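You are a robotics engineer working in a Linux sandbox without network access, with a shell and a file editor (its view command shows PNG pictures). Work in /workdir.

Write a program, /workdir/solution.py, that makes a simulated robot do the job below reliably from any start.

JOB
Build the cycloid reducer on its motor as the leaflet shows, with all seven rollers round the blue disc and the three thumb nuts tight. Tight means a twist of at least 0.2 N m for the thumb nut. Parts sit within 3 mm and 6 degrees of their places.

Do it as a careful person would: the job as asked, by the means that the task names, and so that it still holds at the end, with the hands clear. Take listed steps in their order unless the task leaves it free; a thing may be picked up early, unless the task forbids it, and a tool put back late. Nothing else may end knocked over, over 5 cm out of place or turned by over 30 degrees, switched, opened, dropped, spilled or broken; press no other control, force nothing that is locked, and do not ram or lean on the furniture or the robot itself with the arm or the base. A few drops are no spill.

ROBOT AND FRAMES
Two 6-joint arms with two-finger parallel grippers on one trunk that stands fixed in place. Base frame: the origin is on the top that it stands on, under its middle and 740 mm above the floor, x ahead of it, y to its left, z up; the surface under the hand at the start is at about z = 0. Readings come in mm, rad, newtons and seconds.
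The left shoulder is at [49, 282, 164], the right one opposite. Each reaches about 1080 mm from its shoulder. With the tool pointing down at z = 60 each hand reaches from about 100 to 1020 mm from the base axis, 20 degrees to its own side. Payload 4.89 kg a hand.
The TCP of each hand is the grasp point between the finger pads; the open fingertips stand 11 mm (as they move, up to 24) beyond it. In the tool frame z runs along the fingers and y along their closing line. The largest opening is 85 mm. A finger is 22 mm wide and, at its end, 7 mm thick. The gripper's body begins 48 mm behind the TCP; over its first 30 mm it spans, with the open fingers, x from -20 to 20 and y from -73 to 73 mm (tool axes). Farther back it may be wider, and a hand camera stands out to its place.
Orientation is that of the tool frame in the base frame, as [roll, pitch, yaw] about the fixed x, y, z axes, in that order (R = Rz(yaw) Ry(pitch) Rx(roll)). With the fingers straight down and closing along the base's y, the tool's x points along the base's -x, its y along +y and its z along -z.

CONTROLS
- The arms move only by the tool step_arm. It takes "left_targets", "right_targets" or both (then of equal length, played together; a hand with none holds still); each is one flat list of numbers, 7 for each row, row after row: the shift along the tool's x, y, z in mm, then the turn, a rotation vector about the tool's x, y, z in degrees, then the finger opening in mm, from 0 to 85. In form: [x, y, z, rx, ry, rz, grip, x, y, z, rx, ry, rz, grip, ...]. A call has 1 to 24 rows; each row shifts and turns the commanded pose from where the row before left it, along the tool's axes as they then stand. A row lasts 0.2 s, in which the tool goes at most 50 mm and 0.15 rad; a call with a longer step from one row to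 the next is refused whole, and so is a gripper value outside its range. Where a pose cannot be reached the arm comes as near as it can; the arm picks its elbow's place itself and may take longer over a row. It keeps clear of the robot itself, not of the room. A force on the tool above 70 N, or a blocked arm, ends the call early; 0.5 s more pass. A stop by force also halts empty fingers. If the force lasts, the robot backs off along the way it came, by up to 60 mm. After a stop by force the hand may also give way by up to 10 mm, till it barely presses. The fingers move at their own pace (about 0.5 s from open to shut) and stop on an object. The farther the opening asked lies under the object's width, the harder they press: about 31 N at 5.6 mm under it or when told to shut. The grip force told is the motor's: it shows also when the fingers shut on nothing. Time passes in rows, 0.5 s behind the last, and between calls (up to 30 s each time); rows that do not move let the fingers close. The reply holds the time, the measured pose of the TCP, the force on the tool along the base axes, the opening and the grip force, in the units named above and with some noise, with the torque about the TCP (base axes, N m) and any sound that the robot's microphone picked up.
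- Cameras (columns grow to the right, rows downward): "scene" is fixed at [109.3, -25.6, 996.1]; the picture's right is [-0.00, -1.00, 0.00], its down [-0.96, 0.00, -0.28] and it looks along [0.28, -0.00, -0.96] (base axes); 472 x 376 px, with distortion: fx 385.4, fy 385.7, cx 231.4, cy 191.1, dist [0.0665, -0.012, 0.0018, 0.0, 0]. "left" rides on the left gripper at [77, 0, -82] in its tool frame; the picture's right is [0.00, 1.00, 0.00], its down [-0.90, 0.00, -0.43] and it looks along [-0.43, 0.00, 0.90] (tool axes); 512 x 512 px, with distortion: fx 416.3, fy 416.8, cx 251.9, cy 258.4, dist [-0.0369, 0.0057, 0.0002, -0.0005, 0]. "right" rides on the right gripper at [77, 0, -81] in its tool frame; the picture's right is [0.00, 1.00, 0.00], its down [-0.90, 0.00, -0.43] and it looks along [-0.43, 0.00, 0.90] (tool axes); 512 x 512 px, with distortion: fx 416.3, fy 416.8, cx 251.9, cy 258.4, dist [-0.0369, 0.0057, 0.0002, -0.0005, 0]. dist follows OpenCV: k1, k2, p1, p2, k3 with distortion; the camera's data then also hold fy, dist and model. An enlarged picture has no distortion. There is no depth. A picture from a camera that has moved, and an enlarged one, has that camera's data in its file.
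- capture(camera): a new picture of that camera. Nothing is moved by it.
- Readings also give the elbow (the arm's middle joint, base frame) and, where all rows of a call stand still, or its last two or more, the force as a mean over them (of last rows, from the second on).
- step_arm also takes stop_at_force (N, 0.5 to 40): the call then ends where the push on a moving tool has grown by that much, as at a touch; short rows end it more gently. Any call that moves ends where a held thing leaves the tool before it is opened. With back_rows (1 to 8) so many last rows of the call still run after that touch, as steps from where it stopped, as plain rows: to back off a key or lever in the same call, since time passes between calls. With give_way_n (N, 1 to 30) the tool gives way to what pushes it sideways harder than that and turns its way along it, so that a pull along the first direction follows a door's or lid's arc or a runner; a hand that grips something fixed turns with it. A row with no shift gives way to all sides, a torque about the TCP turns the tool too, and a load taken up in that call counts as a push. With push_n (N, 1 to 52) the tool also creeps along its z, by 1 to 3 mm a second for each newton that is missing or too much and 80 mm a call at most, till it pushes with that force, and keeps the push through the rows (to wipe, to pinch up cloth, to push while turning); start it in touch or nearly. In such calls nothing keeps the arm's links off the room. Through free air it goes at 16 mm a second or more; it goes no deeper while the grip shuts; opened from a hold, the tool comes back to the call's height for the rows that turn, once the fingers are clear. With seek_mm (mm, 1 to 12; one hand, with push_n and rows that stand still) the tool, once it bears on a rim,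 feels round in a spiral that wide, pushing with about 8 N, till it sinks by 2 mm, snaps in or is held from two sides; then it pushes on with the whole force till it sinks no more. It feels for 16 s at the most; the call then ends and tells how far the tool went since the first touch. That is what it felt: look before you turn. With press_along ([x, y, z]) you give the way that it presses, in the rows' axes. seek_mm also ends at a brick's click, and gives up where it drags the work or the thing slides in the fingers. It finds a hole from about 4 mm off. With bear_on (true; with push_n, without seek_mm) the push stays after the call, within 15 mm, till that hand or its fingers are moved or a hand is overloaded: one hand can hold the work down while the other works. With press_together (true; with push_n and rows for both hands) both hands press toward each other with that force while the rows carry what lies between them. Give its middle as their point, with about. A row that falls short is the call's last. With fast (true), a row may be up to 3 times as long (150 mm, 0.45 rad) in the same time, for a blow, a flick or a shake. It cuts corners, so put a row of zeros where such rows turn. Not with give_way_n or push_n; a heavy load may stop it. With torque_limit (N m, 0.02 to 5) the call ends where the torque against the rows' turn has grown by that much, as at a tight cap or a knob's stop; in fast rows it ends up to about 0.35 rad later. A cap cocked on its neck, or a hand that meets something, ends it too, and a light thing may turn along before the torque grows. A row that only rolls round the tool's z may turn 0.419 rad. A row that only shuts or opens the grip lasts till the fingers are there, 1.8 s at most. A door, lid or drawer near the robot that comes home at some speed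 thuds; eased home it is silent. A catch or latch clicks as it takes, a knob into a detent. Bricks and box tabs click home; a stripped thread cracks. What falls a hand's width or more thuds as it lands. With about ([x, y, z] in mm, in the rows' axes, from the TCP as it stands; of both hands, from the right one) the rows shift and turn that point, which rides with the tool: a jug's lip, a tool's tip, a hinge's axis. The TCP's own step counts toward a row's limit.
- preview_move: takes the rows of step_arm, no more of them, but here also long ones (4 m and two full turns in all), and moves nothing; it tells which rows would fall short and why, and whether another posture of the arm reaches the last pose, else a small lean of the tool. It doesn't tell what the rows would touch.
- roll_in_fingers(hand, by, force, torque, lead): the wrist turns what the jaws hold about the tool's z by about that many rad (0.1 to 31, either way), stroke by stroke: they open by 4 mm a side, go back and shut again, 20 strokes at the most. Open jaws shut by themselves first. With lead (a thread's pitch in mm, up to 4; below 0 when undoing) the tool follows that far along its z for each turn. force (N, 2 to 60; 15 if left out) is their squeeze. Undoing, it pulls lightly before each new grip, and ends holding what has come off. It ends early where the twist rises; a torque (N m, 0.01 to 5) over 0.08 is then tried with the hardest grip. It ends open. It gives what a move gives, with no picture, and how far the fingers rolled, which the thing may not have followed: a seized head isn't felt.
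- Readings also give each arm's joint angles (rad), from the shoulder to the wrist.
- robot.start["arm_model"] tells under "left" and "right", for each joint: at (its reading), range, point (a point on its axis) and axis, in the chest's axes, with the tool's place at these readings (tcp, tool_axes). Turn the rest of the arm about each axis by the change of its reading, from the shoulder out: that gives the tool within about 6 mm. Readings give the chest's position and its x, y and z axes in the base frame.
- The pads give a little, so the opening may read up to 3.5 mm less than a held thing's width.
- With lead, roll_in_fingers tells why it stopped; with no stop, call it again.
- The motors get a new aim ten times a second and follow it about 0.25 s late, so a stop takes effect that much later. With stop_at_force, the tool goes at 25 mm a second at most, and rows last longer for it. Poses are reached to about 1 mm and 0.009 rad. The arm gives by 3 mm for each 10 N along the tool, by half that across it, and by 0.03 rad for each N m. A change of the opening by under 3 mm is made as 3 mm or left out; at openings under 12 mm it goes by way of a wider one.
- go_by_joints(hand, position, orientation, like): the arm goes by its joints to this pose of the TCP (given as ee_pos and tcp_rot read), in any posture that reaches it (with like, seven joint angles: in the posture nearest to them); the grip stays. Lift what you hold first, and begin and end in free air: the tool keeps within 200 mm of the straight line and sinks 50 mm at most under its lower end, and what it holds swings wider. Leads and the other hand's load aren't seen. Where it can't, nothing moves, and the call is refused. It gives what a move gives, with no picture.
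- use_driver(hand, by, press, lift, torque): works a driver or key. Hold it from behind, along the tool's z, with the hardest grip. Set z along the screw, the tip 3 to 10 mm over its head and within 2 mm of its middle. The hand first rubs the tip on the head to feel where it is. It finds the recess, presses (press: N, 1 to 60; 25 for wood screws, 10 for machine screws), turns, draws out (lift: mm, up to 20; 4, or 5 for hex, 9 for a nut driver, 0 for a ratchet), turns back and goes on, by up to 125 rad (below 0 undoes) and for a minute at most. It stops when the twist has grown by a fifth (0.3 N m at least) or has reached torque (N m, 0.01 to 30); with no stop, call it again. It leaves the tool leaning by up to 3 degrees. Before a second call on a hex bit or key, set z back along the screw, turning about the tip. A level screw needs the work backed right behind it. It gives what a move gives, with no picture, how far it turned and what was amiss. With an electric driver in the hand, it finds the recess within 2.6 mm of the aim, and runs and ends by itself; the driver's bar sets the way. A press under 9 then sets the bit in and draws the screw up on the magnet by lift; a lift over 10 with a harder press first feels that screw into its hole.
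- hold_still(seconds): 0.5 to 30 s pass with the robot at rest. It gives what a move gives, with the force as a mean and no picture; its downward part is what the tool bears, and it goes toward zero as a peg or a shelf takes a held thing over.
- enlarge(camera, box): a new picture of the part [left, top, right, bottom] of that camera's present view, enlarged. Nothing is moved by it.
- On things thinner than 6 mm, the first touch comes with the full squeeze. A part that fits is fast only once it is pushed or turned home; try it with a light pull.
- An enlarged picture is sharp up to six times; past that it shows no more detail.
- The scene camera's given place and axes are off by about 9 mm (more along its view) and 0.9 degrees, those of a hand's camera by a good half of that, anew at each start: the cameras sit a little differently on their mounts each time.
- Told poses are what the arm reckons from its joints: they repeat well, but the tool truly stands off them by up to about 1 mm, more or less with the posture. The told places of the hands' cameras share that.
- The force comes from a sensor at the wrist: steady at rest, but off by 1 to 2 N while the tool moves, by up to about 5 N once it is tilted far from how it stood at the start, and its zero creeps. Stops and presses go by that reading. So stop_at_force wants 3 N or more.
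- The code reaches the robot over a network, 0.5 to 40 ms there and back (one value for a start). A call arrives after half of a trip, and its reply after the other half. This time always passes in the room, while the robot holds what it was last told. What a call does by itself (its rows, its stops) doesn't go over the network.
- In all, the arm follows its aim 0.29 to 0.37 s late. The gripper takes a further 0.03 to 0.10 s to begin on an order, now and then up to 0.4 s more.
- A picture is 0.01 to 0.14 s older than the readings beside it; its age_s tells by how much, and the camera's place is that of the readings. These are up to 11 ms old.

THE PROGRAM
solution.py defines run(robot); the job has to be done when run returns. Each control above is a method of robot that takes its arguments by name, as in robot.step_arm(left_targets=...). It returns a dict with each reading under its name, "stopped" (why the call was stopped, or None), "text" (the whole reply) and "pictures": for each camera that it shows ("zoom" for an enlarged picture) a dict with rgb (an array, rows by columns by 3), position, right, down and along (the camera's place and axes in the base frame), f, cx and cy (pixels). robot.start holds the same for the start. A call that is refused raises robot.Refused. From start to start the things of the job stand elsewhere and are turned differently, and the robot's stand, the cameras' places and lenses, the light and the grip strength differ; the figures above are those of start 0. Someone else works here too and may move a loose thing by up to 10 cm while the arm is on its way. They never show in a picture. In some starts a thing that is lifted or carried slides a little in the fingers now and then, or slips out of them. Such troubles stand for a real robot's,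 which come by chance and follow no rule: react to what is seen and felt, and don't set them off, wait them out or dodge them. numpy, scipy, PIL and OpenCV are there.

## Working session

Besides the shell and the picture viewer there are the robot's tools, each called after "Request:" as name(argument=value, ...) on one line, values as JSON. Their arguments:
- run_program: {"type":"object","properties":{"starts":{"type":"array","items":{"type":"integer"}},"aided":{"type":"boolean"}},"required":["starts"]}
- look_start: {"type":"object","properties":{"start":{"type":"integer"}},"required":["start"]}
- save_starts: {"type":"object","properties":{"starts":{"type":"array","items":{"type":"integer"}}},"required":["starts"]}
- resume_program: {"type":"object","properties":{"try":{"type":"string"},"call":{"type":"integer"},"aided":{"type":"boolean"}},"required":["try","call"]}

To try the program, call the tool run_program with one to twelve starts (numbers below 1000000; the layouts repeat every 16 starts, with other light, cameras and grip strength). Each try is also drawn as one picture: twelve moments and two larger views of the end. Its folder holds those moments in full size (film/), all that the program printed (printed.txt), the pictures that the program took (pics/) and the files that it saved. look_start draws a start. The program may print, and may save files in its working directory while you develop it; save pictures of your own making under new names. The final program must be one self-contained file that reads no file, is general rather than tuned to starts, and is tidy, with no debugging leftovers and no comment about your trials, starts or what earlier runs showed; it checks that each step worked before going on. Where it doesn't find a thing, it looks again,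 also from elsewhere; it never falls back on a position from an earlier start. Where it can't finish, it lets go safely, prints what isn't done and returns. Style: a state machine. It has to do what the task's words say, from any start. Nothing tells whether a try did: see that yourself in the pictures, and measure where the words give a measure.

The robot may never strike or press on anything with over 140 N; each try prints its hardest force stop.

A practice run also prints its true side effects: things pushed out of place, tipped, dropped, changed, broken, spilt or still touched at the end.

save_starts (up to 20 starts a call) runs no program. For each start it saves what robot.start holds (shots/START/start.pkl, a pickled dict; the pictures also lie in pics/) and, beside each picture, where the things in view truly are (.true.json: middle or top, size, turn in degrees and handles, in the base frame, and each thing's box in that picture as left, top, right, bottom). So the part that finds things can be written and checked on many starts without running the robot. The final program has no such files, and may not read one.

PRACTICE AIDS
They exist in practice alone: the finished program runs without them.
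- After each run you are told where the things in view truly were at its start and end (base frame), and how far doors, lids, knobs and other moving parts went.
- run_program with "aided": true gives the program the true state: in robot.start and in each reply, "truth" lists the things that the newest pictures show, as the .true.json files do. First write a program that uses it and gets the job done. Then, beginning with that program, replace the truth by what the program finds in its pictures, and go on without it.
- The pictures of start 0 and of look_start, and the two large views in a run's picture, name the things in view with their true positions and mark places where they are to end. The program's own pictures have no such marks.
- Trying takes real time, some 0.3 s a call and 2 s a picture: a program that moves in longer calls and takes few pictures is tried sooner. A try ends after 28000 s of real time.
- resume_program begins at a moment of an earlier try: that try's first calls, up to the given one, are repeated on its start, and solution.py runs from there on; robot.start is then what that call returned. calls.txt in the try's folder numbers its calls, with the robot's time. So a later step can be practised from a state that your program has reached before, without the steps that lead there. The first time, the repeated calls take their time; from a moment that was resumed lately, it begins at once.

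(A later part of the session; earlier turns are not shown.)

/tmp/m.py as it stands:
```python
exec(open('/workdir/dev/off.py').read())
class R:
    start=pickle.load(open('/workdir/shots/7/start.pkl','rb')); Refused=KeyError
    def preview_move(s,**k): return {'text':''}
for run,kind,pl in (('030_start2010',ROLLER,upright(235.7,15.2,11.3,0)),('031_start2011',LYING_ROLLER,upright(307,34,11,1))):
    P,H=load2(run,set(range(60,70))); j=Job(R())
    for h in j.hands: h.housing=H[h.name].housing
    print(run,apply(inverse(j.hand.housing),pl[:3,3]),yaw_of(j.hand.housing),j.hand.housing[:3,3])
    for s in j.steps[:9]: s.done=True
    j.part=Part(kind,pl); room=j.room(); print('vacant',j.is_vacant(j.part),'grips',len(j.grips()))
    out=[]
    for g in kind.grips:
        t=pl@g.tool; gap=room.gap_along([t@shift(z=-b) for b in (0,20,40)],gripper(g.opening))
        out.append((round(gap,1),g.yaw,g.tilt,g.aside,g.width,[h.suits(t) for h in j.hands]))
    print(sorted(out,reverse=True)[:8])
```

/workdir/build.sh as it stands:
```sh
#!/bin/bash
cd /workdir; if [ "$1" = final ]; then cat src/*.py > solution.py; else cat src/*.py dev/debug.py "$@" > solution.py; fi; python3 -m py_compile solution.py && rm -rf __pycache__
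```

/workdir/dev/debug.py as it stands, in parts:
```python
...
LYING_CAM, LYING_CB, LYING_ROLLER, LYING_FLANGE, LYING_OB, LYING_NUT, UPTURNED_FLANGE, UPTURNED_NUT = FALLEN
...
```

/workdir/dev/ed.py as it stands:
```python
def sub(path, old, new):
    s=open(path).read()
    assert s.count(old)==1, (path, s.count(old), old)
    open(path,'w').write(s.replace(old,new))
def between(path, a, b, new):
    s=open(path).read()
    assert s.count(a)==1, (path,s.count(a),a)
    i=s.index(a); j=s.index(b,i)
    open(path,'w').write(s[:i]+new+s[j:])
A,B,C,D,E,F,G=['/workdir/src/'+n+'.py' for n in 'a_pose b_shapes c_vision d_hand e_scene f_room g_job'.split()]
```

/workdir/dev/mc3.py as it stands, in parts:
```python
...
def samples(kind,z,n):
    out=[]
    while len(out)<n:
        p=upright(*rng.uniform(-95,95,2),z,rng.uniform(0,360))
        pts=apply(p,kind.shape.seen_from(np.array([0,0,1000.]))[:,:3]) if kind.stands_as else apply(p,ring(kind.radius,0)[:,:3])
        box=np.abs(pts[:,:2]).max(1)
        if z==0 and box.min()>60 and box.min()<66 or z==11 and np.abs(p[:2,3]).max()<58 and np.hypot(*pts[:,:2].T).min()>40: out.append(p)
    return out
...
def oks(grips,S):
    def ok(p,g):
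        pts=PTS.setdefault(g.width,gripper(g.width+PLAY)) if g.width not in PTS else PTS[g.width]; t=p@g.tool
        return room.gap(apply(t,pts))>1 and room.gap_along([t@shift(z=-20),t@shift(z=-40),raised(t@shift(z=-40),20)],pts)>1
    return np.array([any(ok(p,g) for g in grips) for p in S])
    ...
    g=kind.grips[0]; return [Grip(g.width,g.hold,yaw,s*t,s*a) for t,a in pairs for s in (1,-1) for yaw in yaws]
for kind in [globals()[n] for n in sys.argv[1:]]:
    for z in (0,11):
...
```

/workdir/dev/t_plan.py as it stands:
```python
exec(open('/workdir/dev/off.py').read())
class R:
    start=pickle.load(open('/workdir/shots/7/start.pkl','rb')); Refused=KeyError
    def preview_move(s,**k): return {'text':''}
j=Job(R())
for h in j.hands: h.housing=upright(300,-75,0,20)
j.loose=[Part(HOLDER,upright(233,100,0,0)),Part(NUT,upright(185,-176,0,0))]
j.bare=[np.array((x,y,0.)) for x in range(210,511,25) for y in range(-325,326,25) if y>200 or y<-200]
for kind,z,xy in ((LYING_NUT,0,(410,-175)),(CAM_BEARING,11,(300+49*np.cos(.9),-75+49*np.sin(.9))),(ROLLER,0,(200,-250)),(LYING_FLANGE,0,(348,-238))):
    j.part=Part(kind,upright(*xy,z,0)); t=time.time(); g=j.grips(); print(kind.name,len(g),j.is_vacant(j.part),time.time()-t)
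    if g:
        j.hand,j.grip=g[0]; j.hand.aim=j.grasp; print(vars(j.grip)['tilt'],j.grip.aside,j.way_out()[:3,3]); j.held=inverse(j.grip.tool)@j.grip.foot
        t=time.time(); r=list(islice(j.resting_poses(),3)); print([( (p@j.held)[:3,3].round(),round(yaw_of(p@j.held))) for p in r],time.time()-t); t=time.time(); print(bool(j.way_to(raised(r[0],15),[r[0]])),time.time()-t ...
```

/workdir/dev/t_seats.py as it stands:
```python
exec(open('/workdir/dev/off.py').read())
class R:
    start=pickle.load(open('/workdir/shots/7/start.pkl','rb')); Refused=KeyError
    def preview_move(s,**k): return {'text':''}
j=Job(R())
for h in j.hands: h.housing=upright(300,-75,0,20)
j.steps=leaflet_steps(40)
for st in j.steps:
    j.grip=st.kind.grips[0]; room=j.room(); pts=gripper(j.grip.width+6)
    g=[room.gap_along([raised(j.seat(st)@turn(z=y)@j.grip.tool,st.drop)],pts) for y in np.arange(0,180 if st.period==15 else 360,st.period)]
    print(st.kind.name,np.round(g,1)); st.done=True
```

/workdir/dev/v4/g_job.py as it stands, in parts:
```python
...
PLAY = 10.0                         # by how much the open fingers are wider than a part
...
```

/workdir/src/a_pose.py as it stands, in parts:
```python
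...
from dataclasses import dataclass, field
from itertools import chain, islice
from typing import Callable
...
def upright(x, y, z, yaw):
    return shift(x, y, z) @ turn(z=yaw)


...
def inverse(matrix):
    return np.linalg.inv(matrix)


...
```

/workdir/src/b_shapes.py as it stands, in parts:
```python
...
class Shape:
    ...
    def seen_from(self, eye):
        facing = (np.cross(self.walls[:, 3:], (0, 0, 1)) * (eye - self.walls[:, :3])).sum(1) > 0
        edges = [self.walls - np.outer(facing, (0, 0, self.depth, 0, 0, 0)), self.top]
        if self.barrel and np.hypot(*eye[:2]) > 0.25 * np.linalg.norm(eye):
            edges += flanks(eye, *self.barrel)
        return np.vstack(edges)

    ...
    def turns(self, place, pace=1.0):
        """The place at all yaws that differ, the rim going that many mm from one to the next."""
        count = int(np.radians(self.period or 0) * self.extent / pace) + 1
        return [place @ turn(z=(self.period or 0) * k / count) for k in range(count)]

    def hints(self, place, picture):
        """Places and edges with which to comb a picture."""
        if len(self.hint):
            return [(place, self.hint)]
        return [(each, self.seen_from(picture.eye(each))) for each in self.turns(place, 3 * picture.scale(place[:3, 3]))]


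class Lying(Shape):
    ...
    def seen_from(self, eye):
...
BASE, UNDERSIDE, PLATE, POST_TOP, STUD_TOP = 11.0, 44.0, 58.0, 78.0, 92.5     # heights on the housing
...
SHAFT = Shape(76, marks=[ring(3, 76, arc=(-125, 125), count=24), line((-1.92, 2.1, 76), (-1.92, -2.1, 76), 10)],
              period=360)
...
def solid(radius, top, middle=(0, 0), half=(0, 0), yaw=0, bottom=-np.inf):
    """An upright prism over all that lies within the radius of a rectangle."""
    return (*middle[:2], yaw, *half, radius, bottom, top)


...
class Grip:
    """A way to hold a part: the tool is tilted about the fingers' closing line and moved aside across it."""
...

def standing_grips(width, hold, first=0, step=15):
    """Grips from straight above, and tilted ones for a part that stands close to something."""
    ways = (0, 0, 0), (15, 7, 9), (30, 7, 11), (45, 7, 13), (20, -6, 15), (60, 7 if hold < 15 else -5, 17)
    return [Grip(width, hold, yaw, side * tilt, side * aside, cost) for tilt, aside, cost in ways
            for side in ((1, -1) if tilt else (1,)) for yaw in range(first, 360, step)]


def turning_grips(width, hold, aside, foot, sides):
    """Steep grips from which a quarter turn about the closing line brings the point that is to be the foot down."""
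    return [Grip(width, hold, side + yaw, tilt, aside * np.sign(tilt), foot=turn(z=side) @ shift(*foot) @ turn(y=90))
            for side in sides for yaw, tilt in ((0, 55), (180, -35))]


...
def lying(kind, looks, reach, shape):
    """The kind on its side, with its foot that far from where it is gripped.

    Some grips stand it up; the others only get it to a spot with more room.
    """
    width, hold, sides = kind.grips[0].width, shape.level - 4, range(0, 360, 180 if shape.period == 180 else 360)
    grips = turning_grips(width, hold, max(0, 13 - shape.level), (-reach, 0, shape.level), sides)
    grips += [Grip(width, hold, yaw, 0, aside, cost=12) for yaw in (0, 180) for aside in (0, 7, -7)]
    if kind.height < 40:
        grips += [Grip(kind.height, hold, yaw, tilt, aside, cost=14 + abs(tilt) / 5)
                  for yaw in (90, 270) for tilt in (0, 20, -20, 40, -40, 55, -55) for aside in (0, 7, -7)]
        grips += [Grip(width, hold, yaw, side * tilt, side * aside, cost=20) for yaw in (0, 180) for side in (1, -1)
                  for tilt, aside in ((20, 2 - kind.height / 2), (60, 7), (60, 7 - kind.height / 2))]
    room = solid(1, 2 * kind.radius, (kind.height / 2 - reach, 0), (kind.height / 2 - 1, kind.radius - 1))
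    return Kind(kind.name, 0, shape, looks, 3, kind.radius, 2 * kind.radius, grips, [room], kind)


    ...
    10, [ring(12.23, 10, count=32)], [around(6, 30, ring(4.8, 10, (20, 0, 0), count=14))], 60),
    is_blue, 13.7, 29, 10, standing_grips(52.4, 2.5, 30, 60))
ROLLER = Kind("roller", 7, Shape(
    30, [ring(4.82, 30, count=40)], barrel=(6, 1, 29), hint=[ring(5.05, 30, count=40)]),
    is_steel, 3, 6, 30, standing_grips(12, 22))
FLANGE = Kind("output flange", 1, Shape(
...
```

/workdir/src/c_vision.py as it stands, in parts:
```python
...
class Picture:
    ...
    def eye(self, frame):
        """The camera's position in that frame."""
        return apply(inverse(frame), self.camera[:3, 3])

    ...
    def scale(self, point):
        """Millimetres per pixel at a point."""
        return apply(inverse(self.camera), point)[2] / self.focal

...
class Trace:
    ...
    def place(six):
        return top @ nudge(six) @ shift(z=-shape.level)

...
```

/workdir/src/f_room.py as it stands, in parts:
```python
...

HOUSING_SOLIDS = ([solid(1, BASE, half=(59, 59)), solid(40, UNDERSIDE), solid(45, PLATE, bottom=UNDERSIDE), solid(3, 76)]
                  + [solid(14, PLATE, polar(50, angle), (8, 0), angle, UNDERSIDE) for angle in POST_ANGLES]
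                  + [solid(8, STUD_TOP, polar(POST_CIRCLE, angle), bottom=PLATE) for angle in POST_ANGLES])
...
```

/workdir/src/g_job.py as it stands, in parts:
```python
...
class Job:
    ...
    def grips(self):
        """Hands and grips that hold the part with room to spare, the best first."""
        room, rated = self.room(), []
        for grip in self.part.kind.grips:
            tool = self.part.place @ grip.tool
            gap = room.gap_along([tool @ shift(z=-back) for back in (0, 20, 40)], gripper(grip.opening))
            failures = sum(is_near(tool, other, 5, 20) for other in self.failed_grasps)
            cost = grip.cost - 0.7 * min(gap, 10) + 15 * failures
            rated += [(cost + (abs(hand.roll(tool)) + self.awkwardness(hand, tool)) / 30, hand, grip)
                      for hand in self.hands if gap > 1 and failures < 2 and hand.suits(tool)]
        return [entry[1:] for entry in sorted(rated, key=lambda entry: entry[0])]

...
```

```bash
cd /workdir && cat > /tmp/mc.py <<'E'
exec(open('/workdir/dev/mc3.py').read().split('for kind in [globals')[0].replace('g.width+PLAY','g.width+5'))
if sys.argv[1]=='s':
    kind=ROLLER; S=[upright(-36.1,-43.5,11.3,0)]+samples(kind,11,60)
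    opts={(h,t,a):[Grip(12,h,y,s*t,s*a) for s in(1,-1) for y in range(0,360,15)] for h,t,a in ((2,60,0),(2,60,-5),(2,45,-5),(2,45,0),(22,35,-7),(2,30,-7),(2,65,3))}
else:
    kind=LYING_ROLLER; S=[inverse(upright(326,-10.8,0,160.4))@upright(307,34,11,1)]+samples(kind,11,100)
    opts={(w,t,a):[Grip(w,2,y+(90 if w==30 else 0),s*t,s*a) for s in(1,-1) for y in (0,180)] for w,t,a in ((30,62,7),(30,62,3),(30,50,9),(30,30,9),(30,62,9),(12,45,-10),(12,62,-11))}
base=oks(kind.grips,S); R=[p for p,b in zip(S,base) if not b]; print(base.mean(),base[0])
for k,g in opts.items(): o=oks(g,R); print(k,round(base.mean()+o.sum()/len(S),2),o[0],flush=True)
E
(timeout 280 python3 /tmp/mc.py s > /tmp/o1 & timeout 280 python3 /tmp/mc.py l > /tmp/o2; wait); cat /tmp/o1 /tmp/o2
```

```text
0.819672131147541 True
(2, 60, 0) 0.87 False
(2, 60, -5) 0.93 True
(2, 45, -5) 0.87 False
(2, 45, 0) 0.82 False
(22, 35, -7) 0.82 False
(2, 30, -7) 0.85 False
(2, 65, 3) 0.9 True
0.8910891089108911 False
(30, 62, 7) 0.89 False
(30, 62, 3) 0.89 False
(30, 50, 9) 0.89 False
(30, 30, 9) 0.89 False
(30, 62, 9) 0.89 False
(12, 45, -10) 0.89 False
(12, 62, -11) 0.92 False
```

```bash
cd /workdir && cat > /tmp/e.py <<'E'
exec(open('/workdir/dev/ed.py').read())
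between(B,'def standing_grips','def turning_grips','''def tilted_grips(width, hold, yaws, cost, *ways):
    """Grips for tight spots; each way is a tilt and a shift aside, and is taken to both sides."""
    return [Grip(width, hold, yaw, side * tilt, side * aside, cost + tilt / 8)
            for tilt, aside in ways for side in (1, -1) for yaw in yaws]


def standing_grips(width, hold, yaws=range(0, 360, 15)):
    return ([Grip(width, hold, yaw) for yaw in yaws]
            + tilted_grips(width, hold, yaws, 7, (15, 7), (30, 7), (45, 7), (60, 7))
            + tilted_grips(width, hold, yaws, 12, (20, -6)))


''')
between(B,'''        grips += [Grip(kind.height, hold''','''    room = solid(1''','''        grips += tilted_grips(kind.height, hold, (90, 270), 14,
                              (0, 7), *((tilt, aside) for tilt in (10, 25, 40, 55) for aside in (0, 7, -7)))
        grips += tilted_grips(width, hold, (0, 180), 16, (20, 2 - kind.height / 2), (60, 7), (60, 4 - kind.height / 2))
''')
sub(B,'standing_grips(52.4, 2.5, 30, 60)','standing_grips(52.4, 2.5, range(30, 360, 60))')
sub(B,'standing_grips(12, 22))','standing_grips(12, 22) + tilted_grips(12, 2, range(0, 360, 15), 9, (60, -5)))')
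sub(G,'if gap > 1 and failures < 2','if gap > 0.5 and failures < 2')
E
python3 /tmp/e.py; python3 /tmp/m.py | sed 's/np.float64//g; s/np.//g'; awk 'length>120{print FILENAME":"FNR": "length}' src/*.py
```

```text
030_start2010 [-36.11 -43.46  11.3 ] -93.01479821390991 [277.2  -23.14   0.  ]
vacant True grips 2
[((2.8), 150, 60, -5, 12, [False_, True_]), ((1.7), 135, 60, -5, 12, [False_, True_]), (0, 330, -60, 5, 12, [False_, True_]), (0, 315, -60, 5, 12, [False_, True_]), ((-0.0), 180, 20, -6, 12, [True_, True_]), ((-0.0), 0, -20, 6, 12, [True_, True_]), ((-3.5), 300, -60, 5, 12, [False_, True_]), ((-3.5), 120, 60, -5, 12, [False_, True_])]
031_start2011 [ 32.99 -35.84  11.  ] 160.3676924839287 [326.03 -10.84   0.  ]
vacant True grips 2
[((0.9), 90, 55, -7, 30, [True_, True_]), (0, 270, -55, 7, 30, [True_, True_]), ((-3.1), 270, -55, 0, 30, [True_, True_]), ((-3.1), 90, 55, 0, 30, [True_, True_]), ((-3.4), 270, -40, 7, 30, [True_, True_]), ((-3.4), 90, 40, -7, 30, [True_, True_]), ((-7.1), 270, -25, 7, 30, [True_, True_]), ((-7.1), 270, -55, -7, 30, [True_, True_])]
src/b_shapes.py:79: 121
src/f_room.py:36: 121
```

```bash
cd /workdir && cat > /tmp/e.py <<'E'
exec(open('/workdir/dev/ed.py').read())
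sub(B,'''        grips += tilted_grips(kind.height, hold, (90, 270), 14,
                              (0, 7), *((tilt, aside) for tilt in (10, 25, 40, 55) for aside in (0, 7, -7)))
''','''        grips += tilted_grips(kind.height, hold, (90, 270), 14, *product((0, 20, 40, 55), (0, 7, -7)))
''')
sub(A,'chain, islice','chain, islice, product')
sub(B,'''        return [(each, self.seen_from(picture.eye(each))) for each in self.turns(place, 3 * picture.scale(place[:3, 3]))]''',
'''        pace = 3 * picture.scale(place[:3, 3])
        return [(each, self.seen_from(picture.eye(each))) for each in self.turns(place, pace)]''')
sub(F,'''HOUSING_SOLIDS = ([solid(1, BASE, half=(59, 59)), solid(40, UNDERSIDE), solid(45, PLATE, bottom=UNDERSIDE), solid(3, 76)]
''','''HOUSING_SOLIDS = ([solid(1, BASE, half=(59, 59)), solid(40, UNDERSIDE), solid(45, PLATE, bottom=UNDERSIDE)]
                  + [solid(3, SHAFT.level)]
''')
E
python3 /tmp/e.py; awk 'length>120{print FILENAME":"FNR": "length}' src/*.py; python3 dev/t_plan.py | cut -c1-150; python3 dev/t_seats.py | cut -c1-150; (python3 dev/t_find.py 022_start2010 022_start26 020_start30 020_start16 > /tmp/o1 & python3 dev/t_find.py 022_start2013 022_start22 020_start27 020_start31 > /tmp/o2; wait); cat /tmp/o1 /tmp/o2; ./build.sh; mkdir -p dev/v6; cp src/*.py dev/v6/
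```

```text
thumb nut 89 True 0.6243102550506592
55 0 [0.  0.  1.5]
[(array([ 435., -225.,    0.]), 0), (array([ 460., -225.,    0.]), 0), (array([ 410., -225.,    0.]), 0)] 0.14387035369873047
True 0.016046762466430664
cam bearing 8 True 2.351956367492676
20 -6 [16.   0.   1.5]
[(array([ 335., -225.,   -0.]), -45), (array([ 310., -225.,   -0.]), -45), (array([ 360., -225.,   -0.]), -45)] 0.16346979141235352
True 0.016512155532836914
roller 351 True 2.8633713722229004
0 0 [0. 0. 0.]
[(array([ 235., -225.,    0.]), 0), (array([ 210., -250.,    0.]), 0), (array([ 260., -225.,    0.]), 0)] 0.14058494567871094
True 0.013476848602294922
output flange 12 True 0.07229423522949219
55 0.40000000000000036 [0.  0.  1.5]
[(array([ 385., -225.,    0.]), 0), (array([ 410., -250.,    0.]), 0), (array([ 410., -225.,    0.]), 0)] 0.12468624114990234
True 0.01530146598815918
eccentric cam [7.3]
cam bearing [7.8 7.7 7.8 7.7 7.7 7.7 7.8 7.8 7.8 7.8 7.8 7.7]
blue disc [ 8.  10.4 12.3  8.  10.4 12.3]
roller [ 8.6  4.8  2.4  3.1  5.3  5.4  3.2  2.3  4.5  8.4 11.1 11.4]
roller [ 3.2  5.2  2.9  4.   5.8  1.9 -3.3 -4.1 -2.3 -3.1 -5.3 -1.5]
roller [-1.9 -3.6  1.4  0.3  0.8  4.1  3.   3.8  1.6 -3.5 -1.9 -1.2]
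roller [5.4 2.9 4.1 6.  5.8 3.8 3.  6.1 4.  3.3 5.5 6.5]
roller [-1.1  1.4  4.4  2.8  4.9  5.2  1.4 -1.2 -0.2  1.8  1.8 -0.3]
roller [ 1.3  2.8  4.6  0.8 -0.6  1.5  1.5 -0.7  0.9  2.8  4.4  3. ]
roller [ 3.3  3.3  3.1 -0.1 -0.3  2.   2.7  1.2 -0.7  0.9  4.8  3.3]
output flange [15. 15. 15. 15. 15. 15.]
cover [13.4 13.4 13.4]
output bearing [9.4 9.4 9.4 9.4 9.4 9.4 9.4 9.4 9.4 9.4 9.4 9.4]
thumb nut [15. 15. 15. 15. 15. 15. 15. 15. 15. 15. 15. 15.]
thumb nut [15. 15. 15. 15. 15. 15. 15. 15. 15. 15. 15. 15.]
thumb nut [15. 15. 15. 15. 15. 15. 15. 15. 15. 15. 15. 15.]
022_start2010 45 17 27s [] FALSE [] low []
022_start26 45 17 26s [] FALSE [] low [('output bearing', 0.76), ('roller', 0.77)]
020_start30 45 17 24s [] FALSE [] low [('roller', 0.74), ('roller', 0.77)]
020_start16 45 17 24s [] FALSE [('thumb nut', [325.0, 134.0], 1.0)] low []
022_start2013 45 17 26s [] FALSE [('thumb nut', [161.0, 75.0], 1.0)] low [('roller', 0.69)]
022_start22 45 17 25s [] FALSE [('thumb nut', [427.0, -161.0], 1.0)] low [('roller', 0.76)]
020_start27 45 17 24s [] FALSE [] low []
020_start31 45 17 23s [] FALSE [('thumb nut', [444.0, -216.0], 1.0)] low [('roller', 0.76)]
```

Request:
run_program(starts=[100,101,102,103,104,105,106,107,108,109,110,111], aided=true)

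```text
start 100: the program ran to its end; ended at 1214 s after 574 calls; force stops 0; side effects: none; picture: runs/032_start100/film.png
truly, at the start (base frame, mm): reducer housing middle [292.0, -9.0, 46.0], turned -88.0 degrees; cam bearing middle [293.0, -128.0, 6.0], turned -68.0 degrees; lobed disc middle [331.0, -348.0, 5.0], turned 21.0 degrees; steel roller middle [428.0, 98.0, 15.0], turned 121.0 degrees; output flange middle [428.0, -55.0, 20.0], turned 25.0 degrees; reducer cover middle [405.0, 286.0, 8.0], turned 23.0 degrees; output bearing middle [319.0, -259.0, 6.0], turned 169.0 degrees; thumb nut middle [191.0, -71.0, 7.0], turned -100.0 degrees; thumb nut middle [246.0, -113.0, 7.0], turned -167.0 degrees; thumb nut middle [178.0, -256.0, 7.0], turned -34.0 degrees; reducer leaflet middle [612.0, -16.0, 133.0], turned -91.0 degrees
truly, at the end (base frame, mm): reducer housing middle [291.0, -9.0, 46.0], turned -88.0 degrees; steel roller middle [254.0, -3.0, 63.0], turned 93.0 degrees; output flange middle [286.0, -9.0, 80.0], turned 33.0 degrees; reducer cover middle [279.0, 3.0, 86.0], turned 32.0 degrees; output bearing middle [286.0, -9.0, 90.0], turned -144.0 degrees; thumb nut middle [254.0, 42.0, 91.0], turned -126.0 degrees; thumb nut middle [346.0, -6.0, 91.0], turned 164.0 degrees; thumb nut middle [258.0, -62.0, 91.0], turned -48.0 degrees; roller holder middle [233.0, 150.0, 7.0], turned -90.0 degrees; reducer leaflet middle [612.0, -16.0, 133.0], turned -91.0 degrees
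#264/7 carry: stopped in row 12 (right hand): the held thing left the tool; the commanded pose is now the measured one
#359/8 align: the roller has slid in the fingers
The reducer is built.

start 101: the program ran to its end; ended at 1036 s after 489 calls; force stops 0; side effects: none; picture: runs/032_start101/film.png
truly, at the start (base frame, mm): reducer housing middle [287.0, -88.0, 46.0], turned -87.0 degrees; eccentric cam middle [163.0, -74.0, 6.0], turned -80.0 degrees; lobed disc middle [33.0, -163.0, 5.0], turned -35.0 degrees; steel roller middle [391.0, -48.0, 15.0], turned -116.0 degrees; steel roller middle [454.0, 2.0, 15.0], turned -146.0 degrees; steel roller middle [440.0, 147.0, 15.0], turned 14.0 degrees; steel roller middle [129.0, 181.0, 15.0], turned -114.0 degrees; steel roller middle [444.0, -40.0, 15.0], turned 121.0 degrees; output flange middle [168.0, -146.0, 20.0], turned 89.0 degrees; reducer cover middle [348.0, 104.0, 8.0], turned 99.0 degrees; output bearing middle [379.0, -336.0, 6.0], turned 75.0 degrees; thumb nut middle [425.0, -168.0, 7.0], turned 120.0 degrees; thumb nut middle [403.0, -246.0, 7.0], turned 48.0 degrees; thumb nut middle [333.0, -216.0, 7.0], turned 175.0 degrees; reducer leaflet middle [605.0, -77.0, 133.0], turned -90.0 degrees; roller holder middle [233.0, 100.0, 7.0], turned -90.0 degrees
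truly, at the end (base frame, mm): reducer housing middle [286.0, -90.0, 46.0], turned -87.0 degrees; output flange middle [281.0, -90.0, 80.0], turned 94.0 degrees; reducer cover middle [273.0, -77.0, 86.0], turned 33.0 degrees; output bearing middle [281.0, -90.0, 90.0], turned 124.0 degrees; thumb nut middle [248.0, -40.0, 91.0], turned 124.0 degrees; thumb nut middle [253.0, -144.0, 91.0], turned 51.0 degrees; thumb nut middle [340.0, -86.0, 91.0], turned 166.0 degrees; roller holder middle [233.0, 100.0, 7.0], turned -90.0 degrees; reducer leaflet middle [605.0, -77.0, 133.0], turned -90.0 degrees
#315/9 align: the roller has slid in the fingers
The reducer is built.

start 102: the program ran to its end; ended at 1209 s after 498 calls; force stops 0; side effects: none; picture: runs/032_start102/film.png
truly, at the start (base frame, mm): reducer housing middle [381.0, -35.0, 46.0], turned 115.0 degrees; eccentric cam middle [429.0, -301.0, 6.0], turned 89.0 degrees; cam bearing middle [225.0, -289.0, 6.0], turned 51.0 degrees; lobed disc middle [110.0, -49.0, 5.0], turned -143.0 degrees; steel roller middle [159.0, 130.0, 15.0], turned 82.0 degrees; steel roller middle [198.0, 42.0, 15.0], turned 68.0 degrees; steel roller middle [11.0, 114.0, 15.0], turned 125.0 degrees; steel roller middle [237.0, -114.0, 15.0], turned -82.0 degrees; steel roller middle [177.0, -46.0, 15.0], turned -41.0 degrees; steel roller middle [141.0, 88.0, 15.0], turned 150.0 degrees; steel roller middle [181.0, 297.0, 15.0], turned -147.0 degrees; output flange middle [289.0, -236.0, 20.0], turned 14.0 degrees; reducer cover middle [410.0, 194.0, 8.0], turned 121.0 degrees; output bearing middle [254.0, -29.0, 6.0], turned 10.0 degrees; thumb nut middle [105.0, 30.0, 7.0], turned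 48.0 degrees; thumb nut middle [479.0, -336.0, 7.0], turned -13.0 degrees
truly, at the end (base frame, mm): reducer housing middle [380.0, -35.0, 46.0], turned 115.0 degrees; output flange middle [385.0, -32.0, 80.0], turned 55.0 degrees; reducer cover middle [371.0, -38.0, 86.0], turned 115.0 degrees; output bearing middle [384.0, -33.0, 90.0], turned 21.0 degrees; thumb nut middle [433.0, -67.0, 91.0], turned 17.0 degrees; thumb nut middle [390.0, 27.0, 91.0], turned 5.0 degrees; thumb nut middle [330.0, -57.0, 91.0], turned 135.0 degrees; reducer leaflet middle [617.0, -46.0, 133.0], turned -92.0 degrees; roller holder middle [233.0, 150.0, 7.0], turned -90.0 degrees
The reducer is built.

start 103: the program ran to its end; ended at 1101 s after 512 calls; force stops 0; side effects: none; picture: runs/032_start103/film.png
truly, at the start (base frame, mm): reducer housing middle [301.0, -75.0, 46.0], turned -93.0 degrees; eccentric cam middle [185.0, -49.0, 6.0], turned 104.0 degrees; cam bearing middle [45.0, -186.0, 6.0], turned -17.0 degrees; lobed disc middle [150.0, -111.0, 5.0], turned -18.0 degrees; steel roller middle [368.0, 35.0, 15.0], turned 110.0 degrees; steel roller middle [155.0, 194.0, 15.0], turned 107.0 degrees; steel roller middle [454.0, 72.0, 15.0], turned -109.0 degrees; steel roller middle [191.0, 219.0, 15.0], turned 26.0 degrees; steel roller middle [417.0, 60.0, 15.0], turned -86.0 degrees; steel roller middle [153.0, -7.0, 15.0], turned -105.0 degrees; steel roller middle [328.0, 20.0, 15.0], turned -32.0 degrees; output flange middle [244.0, -397.0, 20.0], turned 107.0 degrees; reducer cover middle [378.0, 170.0, 8.0], turned 86.0 degrees; output bearing middle [351.0, -269.0, 6.0], turned 6.0 degrees; thumb nut middle [423.0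, -56.0, 7.0], turned -109.0 degrees; thumb nut middle [186.0, -176.0, 7.0], turned -91.0 degrees
truly, at the end (base frame, mm): reducer housing middle [300.0, -76.0, 46.0], turned -93.0 degrees; steel roller middle [327.0, -70.0, 63.0], turned -97.0 degrees; steel roller middle [263.0, -67.0, 63.0], turned -104.0 degrees; output flange middle [294.0, -75.0, 80.0], turned 147.0 degrees; reducer cover middle [288.0, -63.0, 86.0], turned 27.0 degrees; output bearing middle [294.0, -75.0, 90.0], turned 49.0 degrees; thumb nut middle [267.0, -22.0, 91.0], turned -66.0 degrees; thumb nut middle [354.0, -79.0, 91.0], turned -121.0 degrees; thumb nut middle [261.0, -126.0, 91.0], turned -133.0 degrees; roller holder middle [233.0, 100.0, 7.0], turned -90.0 degrees; reducer leaflet middle [602.0, -27.0, 133.0], turned -92.0 degrees
#141/1 insert: the cam bearing does not go onto its seat
The reducer is built.

start 104: the program ran to its end; ended at 1441 s after 698 calls; force stops 0; side effects: none; picture: runs/032_start104/film.png
truly, at the start (base frame, mm): reducer housing middle [296.0, 46.0, 46.0], turned -88.0 degrees; lobed disc middle [359.0, -107.0, 5.0], turned -14.0 degrees; steel roller middle [408.0, 140.0, 15.0], turned 145.0 degrees; steel roller middle [357.0, 148.0, 15.0], turned 73.0 degrees; output flange middle [319.0, -196.0, 20.0], turned -138.0 degrees; reducer cover middle [466.0, 341.0, 8.0], turned -5.0 degrees; output bearing middle [160.0, -160.0, 6.0], turned 12.0 degrees; thumb nut middle [310.0, 285.0, 7.0], turned -179.0 degrees; thumb nut middle [426.0, -258.0, 7.0], turned 53.0 degrees; thumb nut middle [440.0, -50.0, 7.0], turned -17.0 degrees; reducer leaflet middle [583.0, -36.0, 133.0], turned -90.0 degrees;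 relay middle [330.0, 503.0, 24.0], turned 0.0 degrees; roller holder middle [233.0, 200.0, 7.0], turned -90.0 degrees
truly, at the end (base frame, mm): reducer housing middle [296.0, 46.0, 46.0], turned -88.0 degrees; steel roller middle [304.0, 75.0, 63.0], turned 131.0 degrees; steel roller middle [275.0, 75.0, 63.0], turned 74.0 degrees; output flange middle [290.0, 45.0, 80.0], turned 152.0 degrees; reducer cover middle [305.0, 46.0, 86.0], turned -88.0 degrees; output bearing middle [291.0, 45.0, 90.0], turned 29.0 degrees; thumb nut middle [351.0, 47.0, 91.0], turned 122.0 degrees; thumb nut middle [262.0, -7.0, 91.0], turned 68.0 degrees; thumb nut middle [259.0, 97.0, 91.0], turned 1.0 degrees; roller holder middle [233.0, 200.0, 7.0], turned -90.0 degrees; reducer leaflet middle [583.0, -36.0, 133.0], turned -90.0 degrees
#131/1 align: the cam bearing has slid in the fingers
#172/2 carry: stopped in row 13 (left hand): the held thing left the tool; the commanded pose is now the measured one
#410/10 carry: stopped in row 6 (left hand): the held thing left the tool; the commanded pose is now the measured one
#503/11 align: the cover has slid in the fingers
#592/14 carry: stopped in row 6 (left hand): the held thing left the tool; the commanded pose is now the measured one
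#619/14 carry: stopped in row 7 (left hand): the held thing left the tool; the commanded pose is now the measured one
The reducer is built.

start 105: the program ran to its end; ended at 1030 s after 3167 calls; force stops 0; side effects: rd nut1 is still touched; picture: runs/032_start105/film.png
truly, at the start (base frame, mm): reducer housing middle [281.0, -47.0, 46.0], turned -87.0 degrees; eccentric cam middle [301.0, -189.0, 6.0], turned 16.0 degrees; cam bearing middle [120.0, -239.0, 6.0], turned -5.0 degrees; lobed disc middle [467.0, -343.0, 5.0], turned -14.0 degrees; steel roller middle [245.0, -204.0, 15.0], turned -178.0 degrees; steel roller middle [390.0, 74.0, 15.0], turned 12.0 degrees; steel roller middle [130.0, -146.0, 15.0], turned -153.0 degrees; steel roller middle [443.0, -118.0, 15.0], turned 131.0 degrees; steel roller middle [436.0, 24.0, 15.0], turned 97.0 degrees; steel roller middle [203.0, 237.0, 15.0], turned 138.0 degrees; steel roller middle [399.0, 43.0, 15.0], turned 150.0 degrees; output flange middle [71.0, -141.0, 20.0], turned -95.0 degrees; reducer cover middle [390.0, 202.0, 8.0], turned -156.0 degrees; output bearing middle [368.0, -233.0, 6.0], turned -147.0 degrees; thumb nut middle [98.0, -62.0, 7.0], turned -77.0 degrees; thumb nut middle [390.0, -44.0, 7.0], turned -7.0 degrees
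truly, at the end (base frame, mm): reducer housing middle [282.0, -47.0, 46.0], turned -87.0 degrees; steel roller middle [303.0, -67.0, 63.0], turned 55.0 degrees; output flange middle [276.0, -48.0, 80.0], turned -87.0 degrees; reducer cover middle [270.0, -61.0, 87.0], turned 153.0 degrees; output bearing middle [277.0, -48.0, 91.0], turned -118.0 degrees; thumb nut middle [85.0, -309.0, 17.0], turned -99.0 degrees; thumb nut middle [243.0, 3.0, 91.0], turned -143.0 degrees; thumb nut middle [336.0, -44.0, 91.0], turned -29.0 degrees; roller holder middle [233.0, 100.0, 7.0], turned -90.0 degrees
#584/15 put_down: there is no free spot within reach
#707/15 put_down: there is no free spot within reach
#830/15 put_down: there is no free spot within reach
#953/15 put_down: there is no free spot within reach
#1076/15 put_down: there is no free spot within reach
#1199/15 put_down: there is no free spot within reach
#1322/15 put_down: there is no free spot within reach
#1445/15 put_down: there is no free spot within reach
#1568/15 put_down: there is no free spot within reach
#1691/15 put_down: there is no free spot within reach
#1814/15 put_down: there is no free spot within reach
#1937/15 put_down: there is no free spot within reach
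#2060/15 put_down: there is no free spot within reach
#2183/15 put_down: there is no free spot within reach
#2306/15 put_down: there is no free spot within reach
#2429/15 put_down: there is no free spot within reach
#2552/15 put_down: there is no free spot within reach
#2675/15 put_down: there is no free spot within reach
#2798/15 put_down: there is no free spot within reach
#2921/15 put_down: there is no free spot within reach
#3044/15 put_down: there is no free spot within reach
#3167/15 put_down: there is no free spot within reach
Not done: thumb nut

start 106: the program ran to its end; ended at 1222 s after 523 calls; force stops 0; side effects: none; picture: runs/032_start106/film.png
truly, at the start (base frame, mm): reducer housing middle [283.0, -23.0, 46.0], turned -93.0 degrees; eccentric cam middle [308.0, -238.0, 6.0], turned -57.0 degrees; cam bearing middle [462.0, -116.0, 6.0], turned -118.0 degrees; lobed disc middle [161.0, -207.0, 5.0], turned 108.0 degrees; steel roller middle [283.0, 316.0, 15.0], turned 145.0 degrees; steel roller middle [171.0, 188.0, 15.0], turned -60.0 degrees; steel roller middle [431.0, 41.0, 15.0], turned -61.0 degrees; steel roller middle [385.0, 291.0, 15.0], turned 174.0 degrees; steel roller middle [385.0, 34.0, 15.0], turned -159.0 degrees; steel roller middle [169.0, -117.0, 15.0], turned 107.0 degrees; output flange middle [406.0, -212.0, 20.0], turned 113.0 degrees; reducer cover middle [407.0, 160.0, 8.0], turned 3.0 degrees; output bearing middle [282.0, -141.0, 6.0], turned 63.0 degrees; thumb nut middle [349.0, -125.0, 7.0], turned 130.0 degrees; thumb nut middle [415.0, -16.0, 7.0], turned -44.0 degrees; thumb nut middle [103.0, -296.0, 7.0], turned 26.0 degrees
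truly, at the end (base frame, mm): reducer housing middle [281.0, -25.0, 46.0], turned -93.0 degrees; steel roller middle [308.0, -19.0, 63.0], turned -49.0 degrees; output flange middle [276.0, -25.0, 80.0], turned 147.0 degrees; reducer cover middle [270.0, -12.0, 86.0], turned 27.0 degrees; output bearing middle [276.0, -25.0, 90.0], turned 31.0 degrees; thumb nut middle [336.0, -27.0, 91.0], turned 148.0 degrees; thumb nut middle [249.0, 29.0, 91.0], turned -71.0 degrees; thumb nut middle [243.0, -75.0, 91.0], turned -10.0 degrees; roller holder middle [233.0, 200.0, 7.0], turned -90.0 degrees; reducer leaflet middle [597.0, 30.0, 133.0], turned -90.0 degrees
#344/10 approach: the output flange is not where it was
The reducer is built.

start 107: the program ran to its end; ended at 1094 s after 475 calls; force stops 0; side effects: none; picture: runs/032_start107/film.png
truly, at the start (base frame, mm): reducer housing middle [324.0, -16.0, 46.0], turned 160.0 degrees; eccentric cam middle [211.0, -156.0, 6.0], turned 139.0 degrees; lobed disc middle [137.0, -13.0, 5.0], turned -59.0 degrees; steel roller middle [475.0, 221.0, 15.0], turned 154.0 degrees; steel roller middle [431.0, -82.0, 15.0], turned 58.0 degrees; steel roller middle [293.0, 298.0, 15.0], turned -96.0 degrees; output flange middle [350.0, -239.0, 20.0], turned 51.0 degrees; reducer cover middle [358.0, 206.0, 8.0], turned 97.0 degrees; output bearing middle [269.0, -191.0, 6.0], turned -6.0 degrees; thumb nut middle [330.0, 104.0, 7.0], turned 114.0 degrees; thumb nut middle [422.0, -322.0, 7.0], turned 81.0 degrees; thumb nut middle [102.0, -221.0, 7.0], turned -58.0 degrees; reducer leaflet middle [615.0, -12.0, 133.0], turned -87.0 degrees
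truly, at the end (base frame, mm): reducer housing middle [323.0, -16.0, 46.0], turned 161.0 degrees; output flange middle [325.0, -11.0, 80.0], turned 101.0 degrees; reducer cover middle [315.0, 0.0, 87.0], turned 41.0 degrees; output bearing middle [325.0, -11.0, 91.0], turned 5.0 degrees; thumb nut middle [305.0, -68.0, 91.0], turned 122.0 degrees; thumb nut middle [286.0, 34.0, 91.0], turned 119.0 degrees; thumb nut middle [384.0, 0.0, 91.0], turned -35.0 degrees; roller holder middle [233.0, 150.0, 7.0], turned -90.0 degrees; reducer leaflet middle [615.0, -12.0, 133.0], turned -87.0 degrees
The reducer is built.

start 108: the program ran to its end; ended at 4928 s after 1895 calls; force stops 0; side effects: none; picture: runs/032_start108/film.png
truly, at the start (base frame, mm): reducer housing middle [352.0, -40.0, 46.0], turned -179.0 degrees; cam bearing middle [300.0, -385.0, 6.0], turned 168.0 degrees; lobed disc middle [191.0, -65.0, 5.0], turned -101.0 degrees; steel roller middle [426.0, 82.0, 15.0], turned -35.0 degrees; output flange middle [302.0, -199.0, 20.0], turned -76.0 degrees; reducer cover middle [333.0, 258.0, 8.0], turned 155.0 degrees; output bearing middle [440.0, -311.0, 6.0], turned 2.0 degrees; thumb nut middle [450.0, -451.0, 7.0], turned -144.0 degrees; thumb nut middle [294.0, -276.0, 7.0], turned -147.0 degrees; reducer leaflet middle [580.0, -61.0, 133.0], turned -89.0 degrees; relay middle [330.0, 403.0, 24.0], turned 0.0 degrees; roller holder middle [233.0, 100.0, 7.0], turned -90.0 degrees; terminal block middle [273.0, 403.0, 20.0], turned -90.0 degrees; relay middle [330.0, 467.0, 24.0], turned -90.0 degrees
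truly, at the end (base frame, mm): reducer housing middle [348.0, -43.0, 46.0], turned -176.0 degrees; steel roller middle [357.0, -69.0, 63.0], turned -1.0 degrees; output flange middle [348.0, -37.0, 80.0], turned -56.0 degrees; reducer cover middle [348.0, -52.0, 86.0], turned -176.0 degrees; output bearing middle [347.0, -37.0, 90.0], turned 35.0 degrees; thumb nut middle [398.0, -4.0, 91.0], turned -106.0 degrees; thumb nut middle [352.0, -97.0, 91.0], turned -131.0 degrees; thumb nut middle [294.0, -11.0, 91.0], turned -121.0 degrees; reducer leaflet middle [580.0, -61.0, 133.0], turned -89.0 degrees; roller holder middle [233.0, 100.0, 7.0], turned -90.0 degrees
#540/15 tighten: the nut does not get tight
#842/15 pick: the thumb nut does not lift
#1096/15 pick: the thumb nut does not lift
#1383/15 pick: the thumb nut does not lift
#1651/15 pick: the thumb nut does not lift
Not done: thumb nut

start 109: the program ran to its end; ended at 1043 s after 469 calls; force stops 0; side effects: none; picture: runs/032_start109/film.png
truly, at the start (base frame, mm): reducer housing middle [293.0, 80.0, 46.0], turned -90.0 degrees; eccentric cam middle [431.0, -95.0, 6.0], turned -166.0 degrees; cam bearing middle [465.0, 45.0, 6.0], turned -4.0 degrees; lobed disc middle [397.0, -33.0, 5.0], turned 173.0 degrees; steel roller middle [137.0, 249.0, 15.0], turned 44.0 degrees; steel roller middle [193.0, 126.0, 15.0], turned -176.0 degrees; steel roller middle [435.0, 200.0, 15.0], turned 165.0 degrees; steel roller middle [141.0, 193.0, 15.0], turned 113.0 degrees; steel roller middle [356.0, 218.0, 15.0], turned -141.0 degrees; steel roller middle [387.0, 156.0, 15.0], turned -1.0 degrees; steel roller middle [129.0, -3.0, 15.0], turned -147.0 degrees; output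 flange middle [129.0, -177.0, 20.0], turned 146.0 degrees; reducer cover middle [379.0, 348.0, 8.0], turned 97.0 degrees; output bearing middle [368.0, -198.0, 6.0], turned 178.0 degrees; thumb nut middle [317.0, -166.0, 7.0], turned 73.0 degrees; thumb nut middle [277.0, -45.0, 7.0], turned 125.0 degrees
truly, at the end (base frame, mm): reducer housing middle [292.0, 81.0, 46.0], turned -90.0 degrees; output flange middle [286.0, 81.0, 80.0], turned 150.0 degrees; reducer cover middle [279.0, 93.0, 86.0], turned 30.0 degrees; output bearing middle [286.0, 80.0, 90.0], turned -167.0 degrees; thumb nut middle [256.0, 133.0, 91.0], turned 72.0 degrees; thumb nut middle [257.0, 29.0, 91.0], turned 92.0 degrees; thumb nut middle [346.0, 81.0, 91.0], turned -15.0 degrees; roller holder middle [233.0, 250.0, 7.0], turned -90.0 degrees; reducer leaflet middle [603.0, 63.0, 133.0], turned -88.0 degrees
The reducer is built.

start 110: the program ran to its end; ended at 1119 s after 489 calls; force stops 0; side effects: none; picture: runs/032_start110/film.png
truly, at the start (base frame, mm): reducer housing middle [190.0, 61.0, 46.0], turned 13.0 degrees; cam bearing middle [138.0, -205.0, 6.0], turned 58.0 degrees; lobed disc middle [438.0, -120.0, 5.0], turned 146.0 degrees; output flange middle [398.0, -274.0, 20.0], turned -158.0 degrees; reducer cover middle [360.0, 285.0, 8.0], turned 0.0 degrees; output bearing middle [66.0, -73.0, 6.0], turned 67.0 degrees; thumb nut middle [318.0, -239.0, 7.0], turned -20.0 degrees; thumb nut middle [365.0, -72.0, 7.0], turned -165.0 degrees; thumb nut middle [337.0, 55.0, 7.0], turned -68.0 degrees; reducer leaflet middle [598.0, 64.0, 133.0], turned -89.0 degrees
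truly, at the end (base frame, mm): reducer housing middle [188.0, 62.0, 46.0], turned 12.0 degrees; output flange middle [189.0, 57.0, 80.0], turned -108.0 degrees; reducer cover middle [203.0, 53.0, 86.0], turned -108.0 degrees; output bearing middle [189.0, 57.0, 90.0], turned 122.0 degrees; thumb nut middle [246.0, 38.0, 91.0], turned -9.0 degrees; thumb nut middle [177.0, 116.0, 91.0], turned 167.0 degrees; thumb nut middle [145.0, 17.0, 91.0], turned -130.0 degrees; roller holder middle [233.0, 250.0, 7.0], turned -90.0 degrees
The reducer is built.

start 111: the program ran to its end; ended at 1040 s after 464 calls; force stops 0; side effects: none; picture: runs/032_start111/film.png
truly, at the start (base frame, mm): reducer housing middle [312.0, -68.0, 46.0], turned -93.0 degrees; cam bearing middle [148.0, -97.0, 6.0], turned -47.0 degrees; lobed disc middle [311.0, -238.0, 5.0], turned -92.0 degrees; steel roller middle [410.0, -36.0, 15.0], turned 21.0 degrees; steel roller middle [212.0, -194.0, 15.0], turned 144.0 degrees; steel roller middle [377.0, -165.0, 15.0], turned -137.0 degrees; steel roller middle [79.0, -149.0, 15.0], turned -161.0 degrees; output flange middle [401.0, -374.0, 20.0], turned -58.0 degrees; reducer cover middle [398.0, 226.0, 8.0], turned -25.0 degrees; output bearing middle [390.0, -295.0, 6.0], turned 82.0 degrees; thumb nut middle [380.0, -470.0, 7.0], turned -64.0 degrees; thumb nut middle [452.0, -77.0, 7.0], turned -79.0 degrees; thumb nut middle [444.0, -215.0, 7.0], turned 157.0 degrees; reducer leaflet middle [596.0, -64.0, 133.0], turned -91.0 degrees; relay middle [330.0, 403.0, 24.0], turned 0.0 degrees; relay middle [330.0, 467.0, 24.0], turned -90.0 degrees
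truly, at the end (base frame, mm): reducer housing middle [310.0, -69.0, 46.0], turned -93.0 degrees; output flange middle [305.0, -69.0, 80.0], turned -33.0 degrees; reducer cover middle [319.0, -70.0, 86.0], turned -93.0 degrees; output bearing middle [305.0, -69.0, 90.0], turned 123.0 degrees; thumb nut middle [272.0, -119.0, 91.0], turned -37.0 degrees; thumb nut middle [277.0, -15.0, 91.0], turned -111.0 degrees; thumb nut middle [364.0, -72.0, 91.0], turned 137.0 degrees; roller holder middle [233.0, 100.0, 7.0], turned -90.0 degrees; reducer leaflet middle [596.0, -64.0, 133.0], turned -91.0 degrees
The reducer is built.
```

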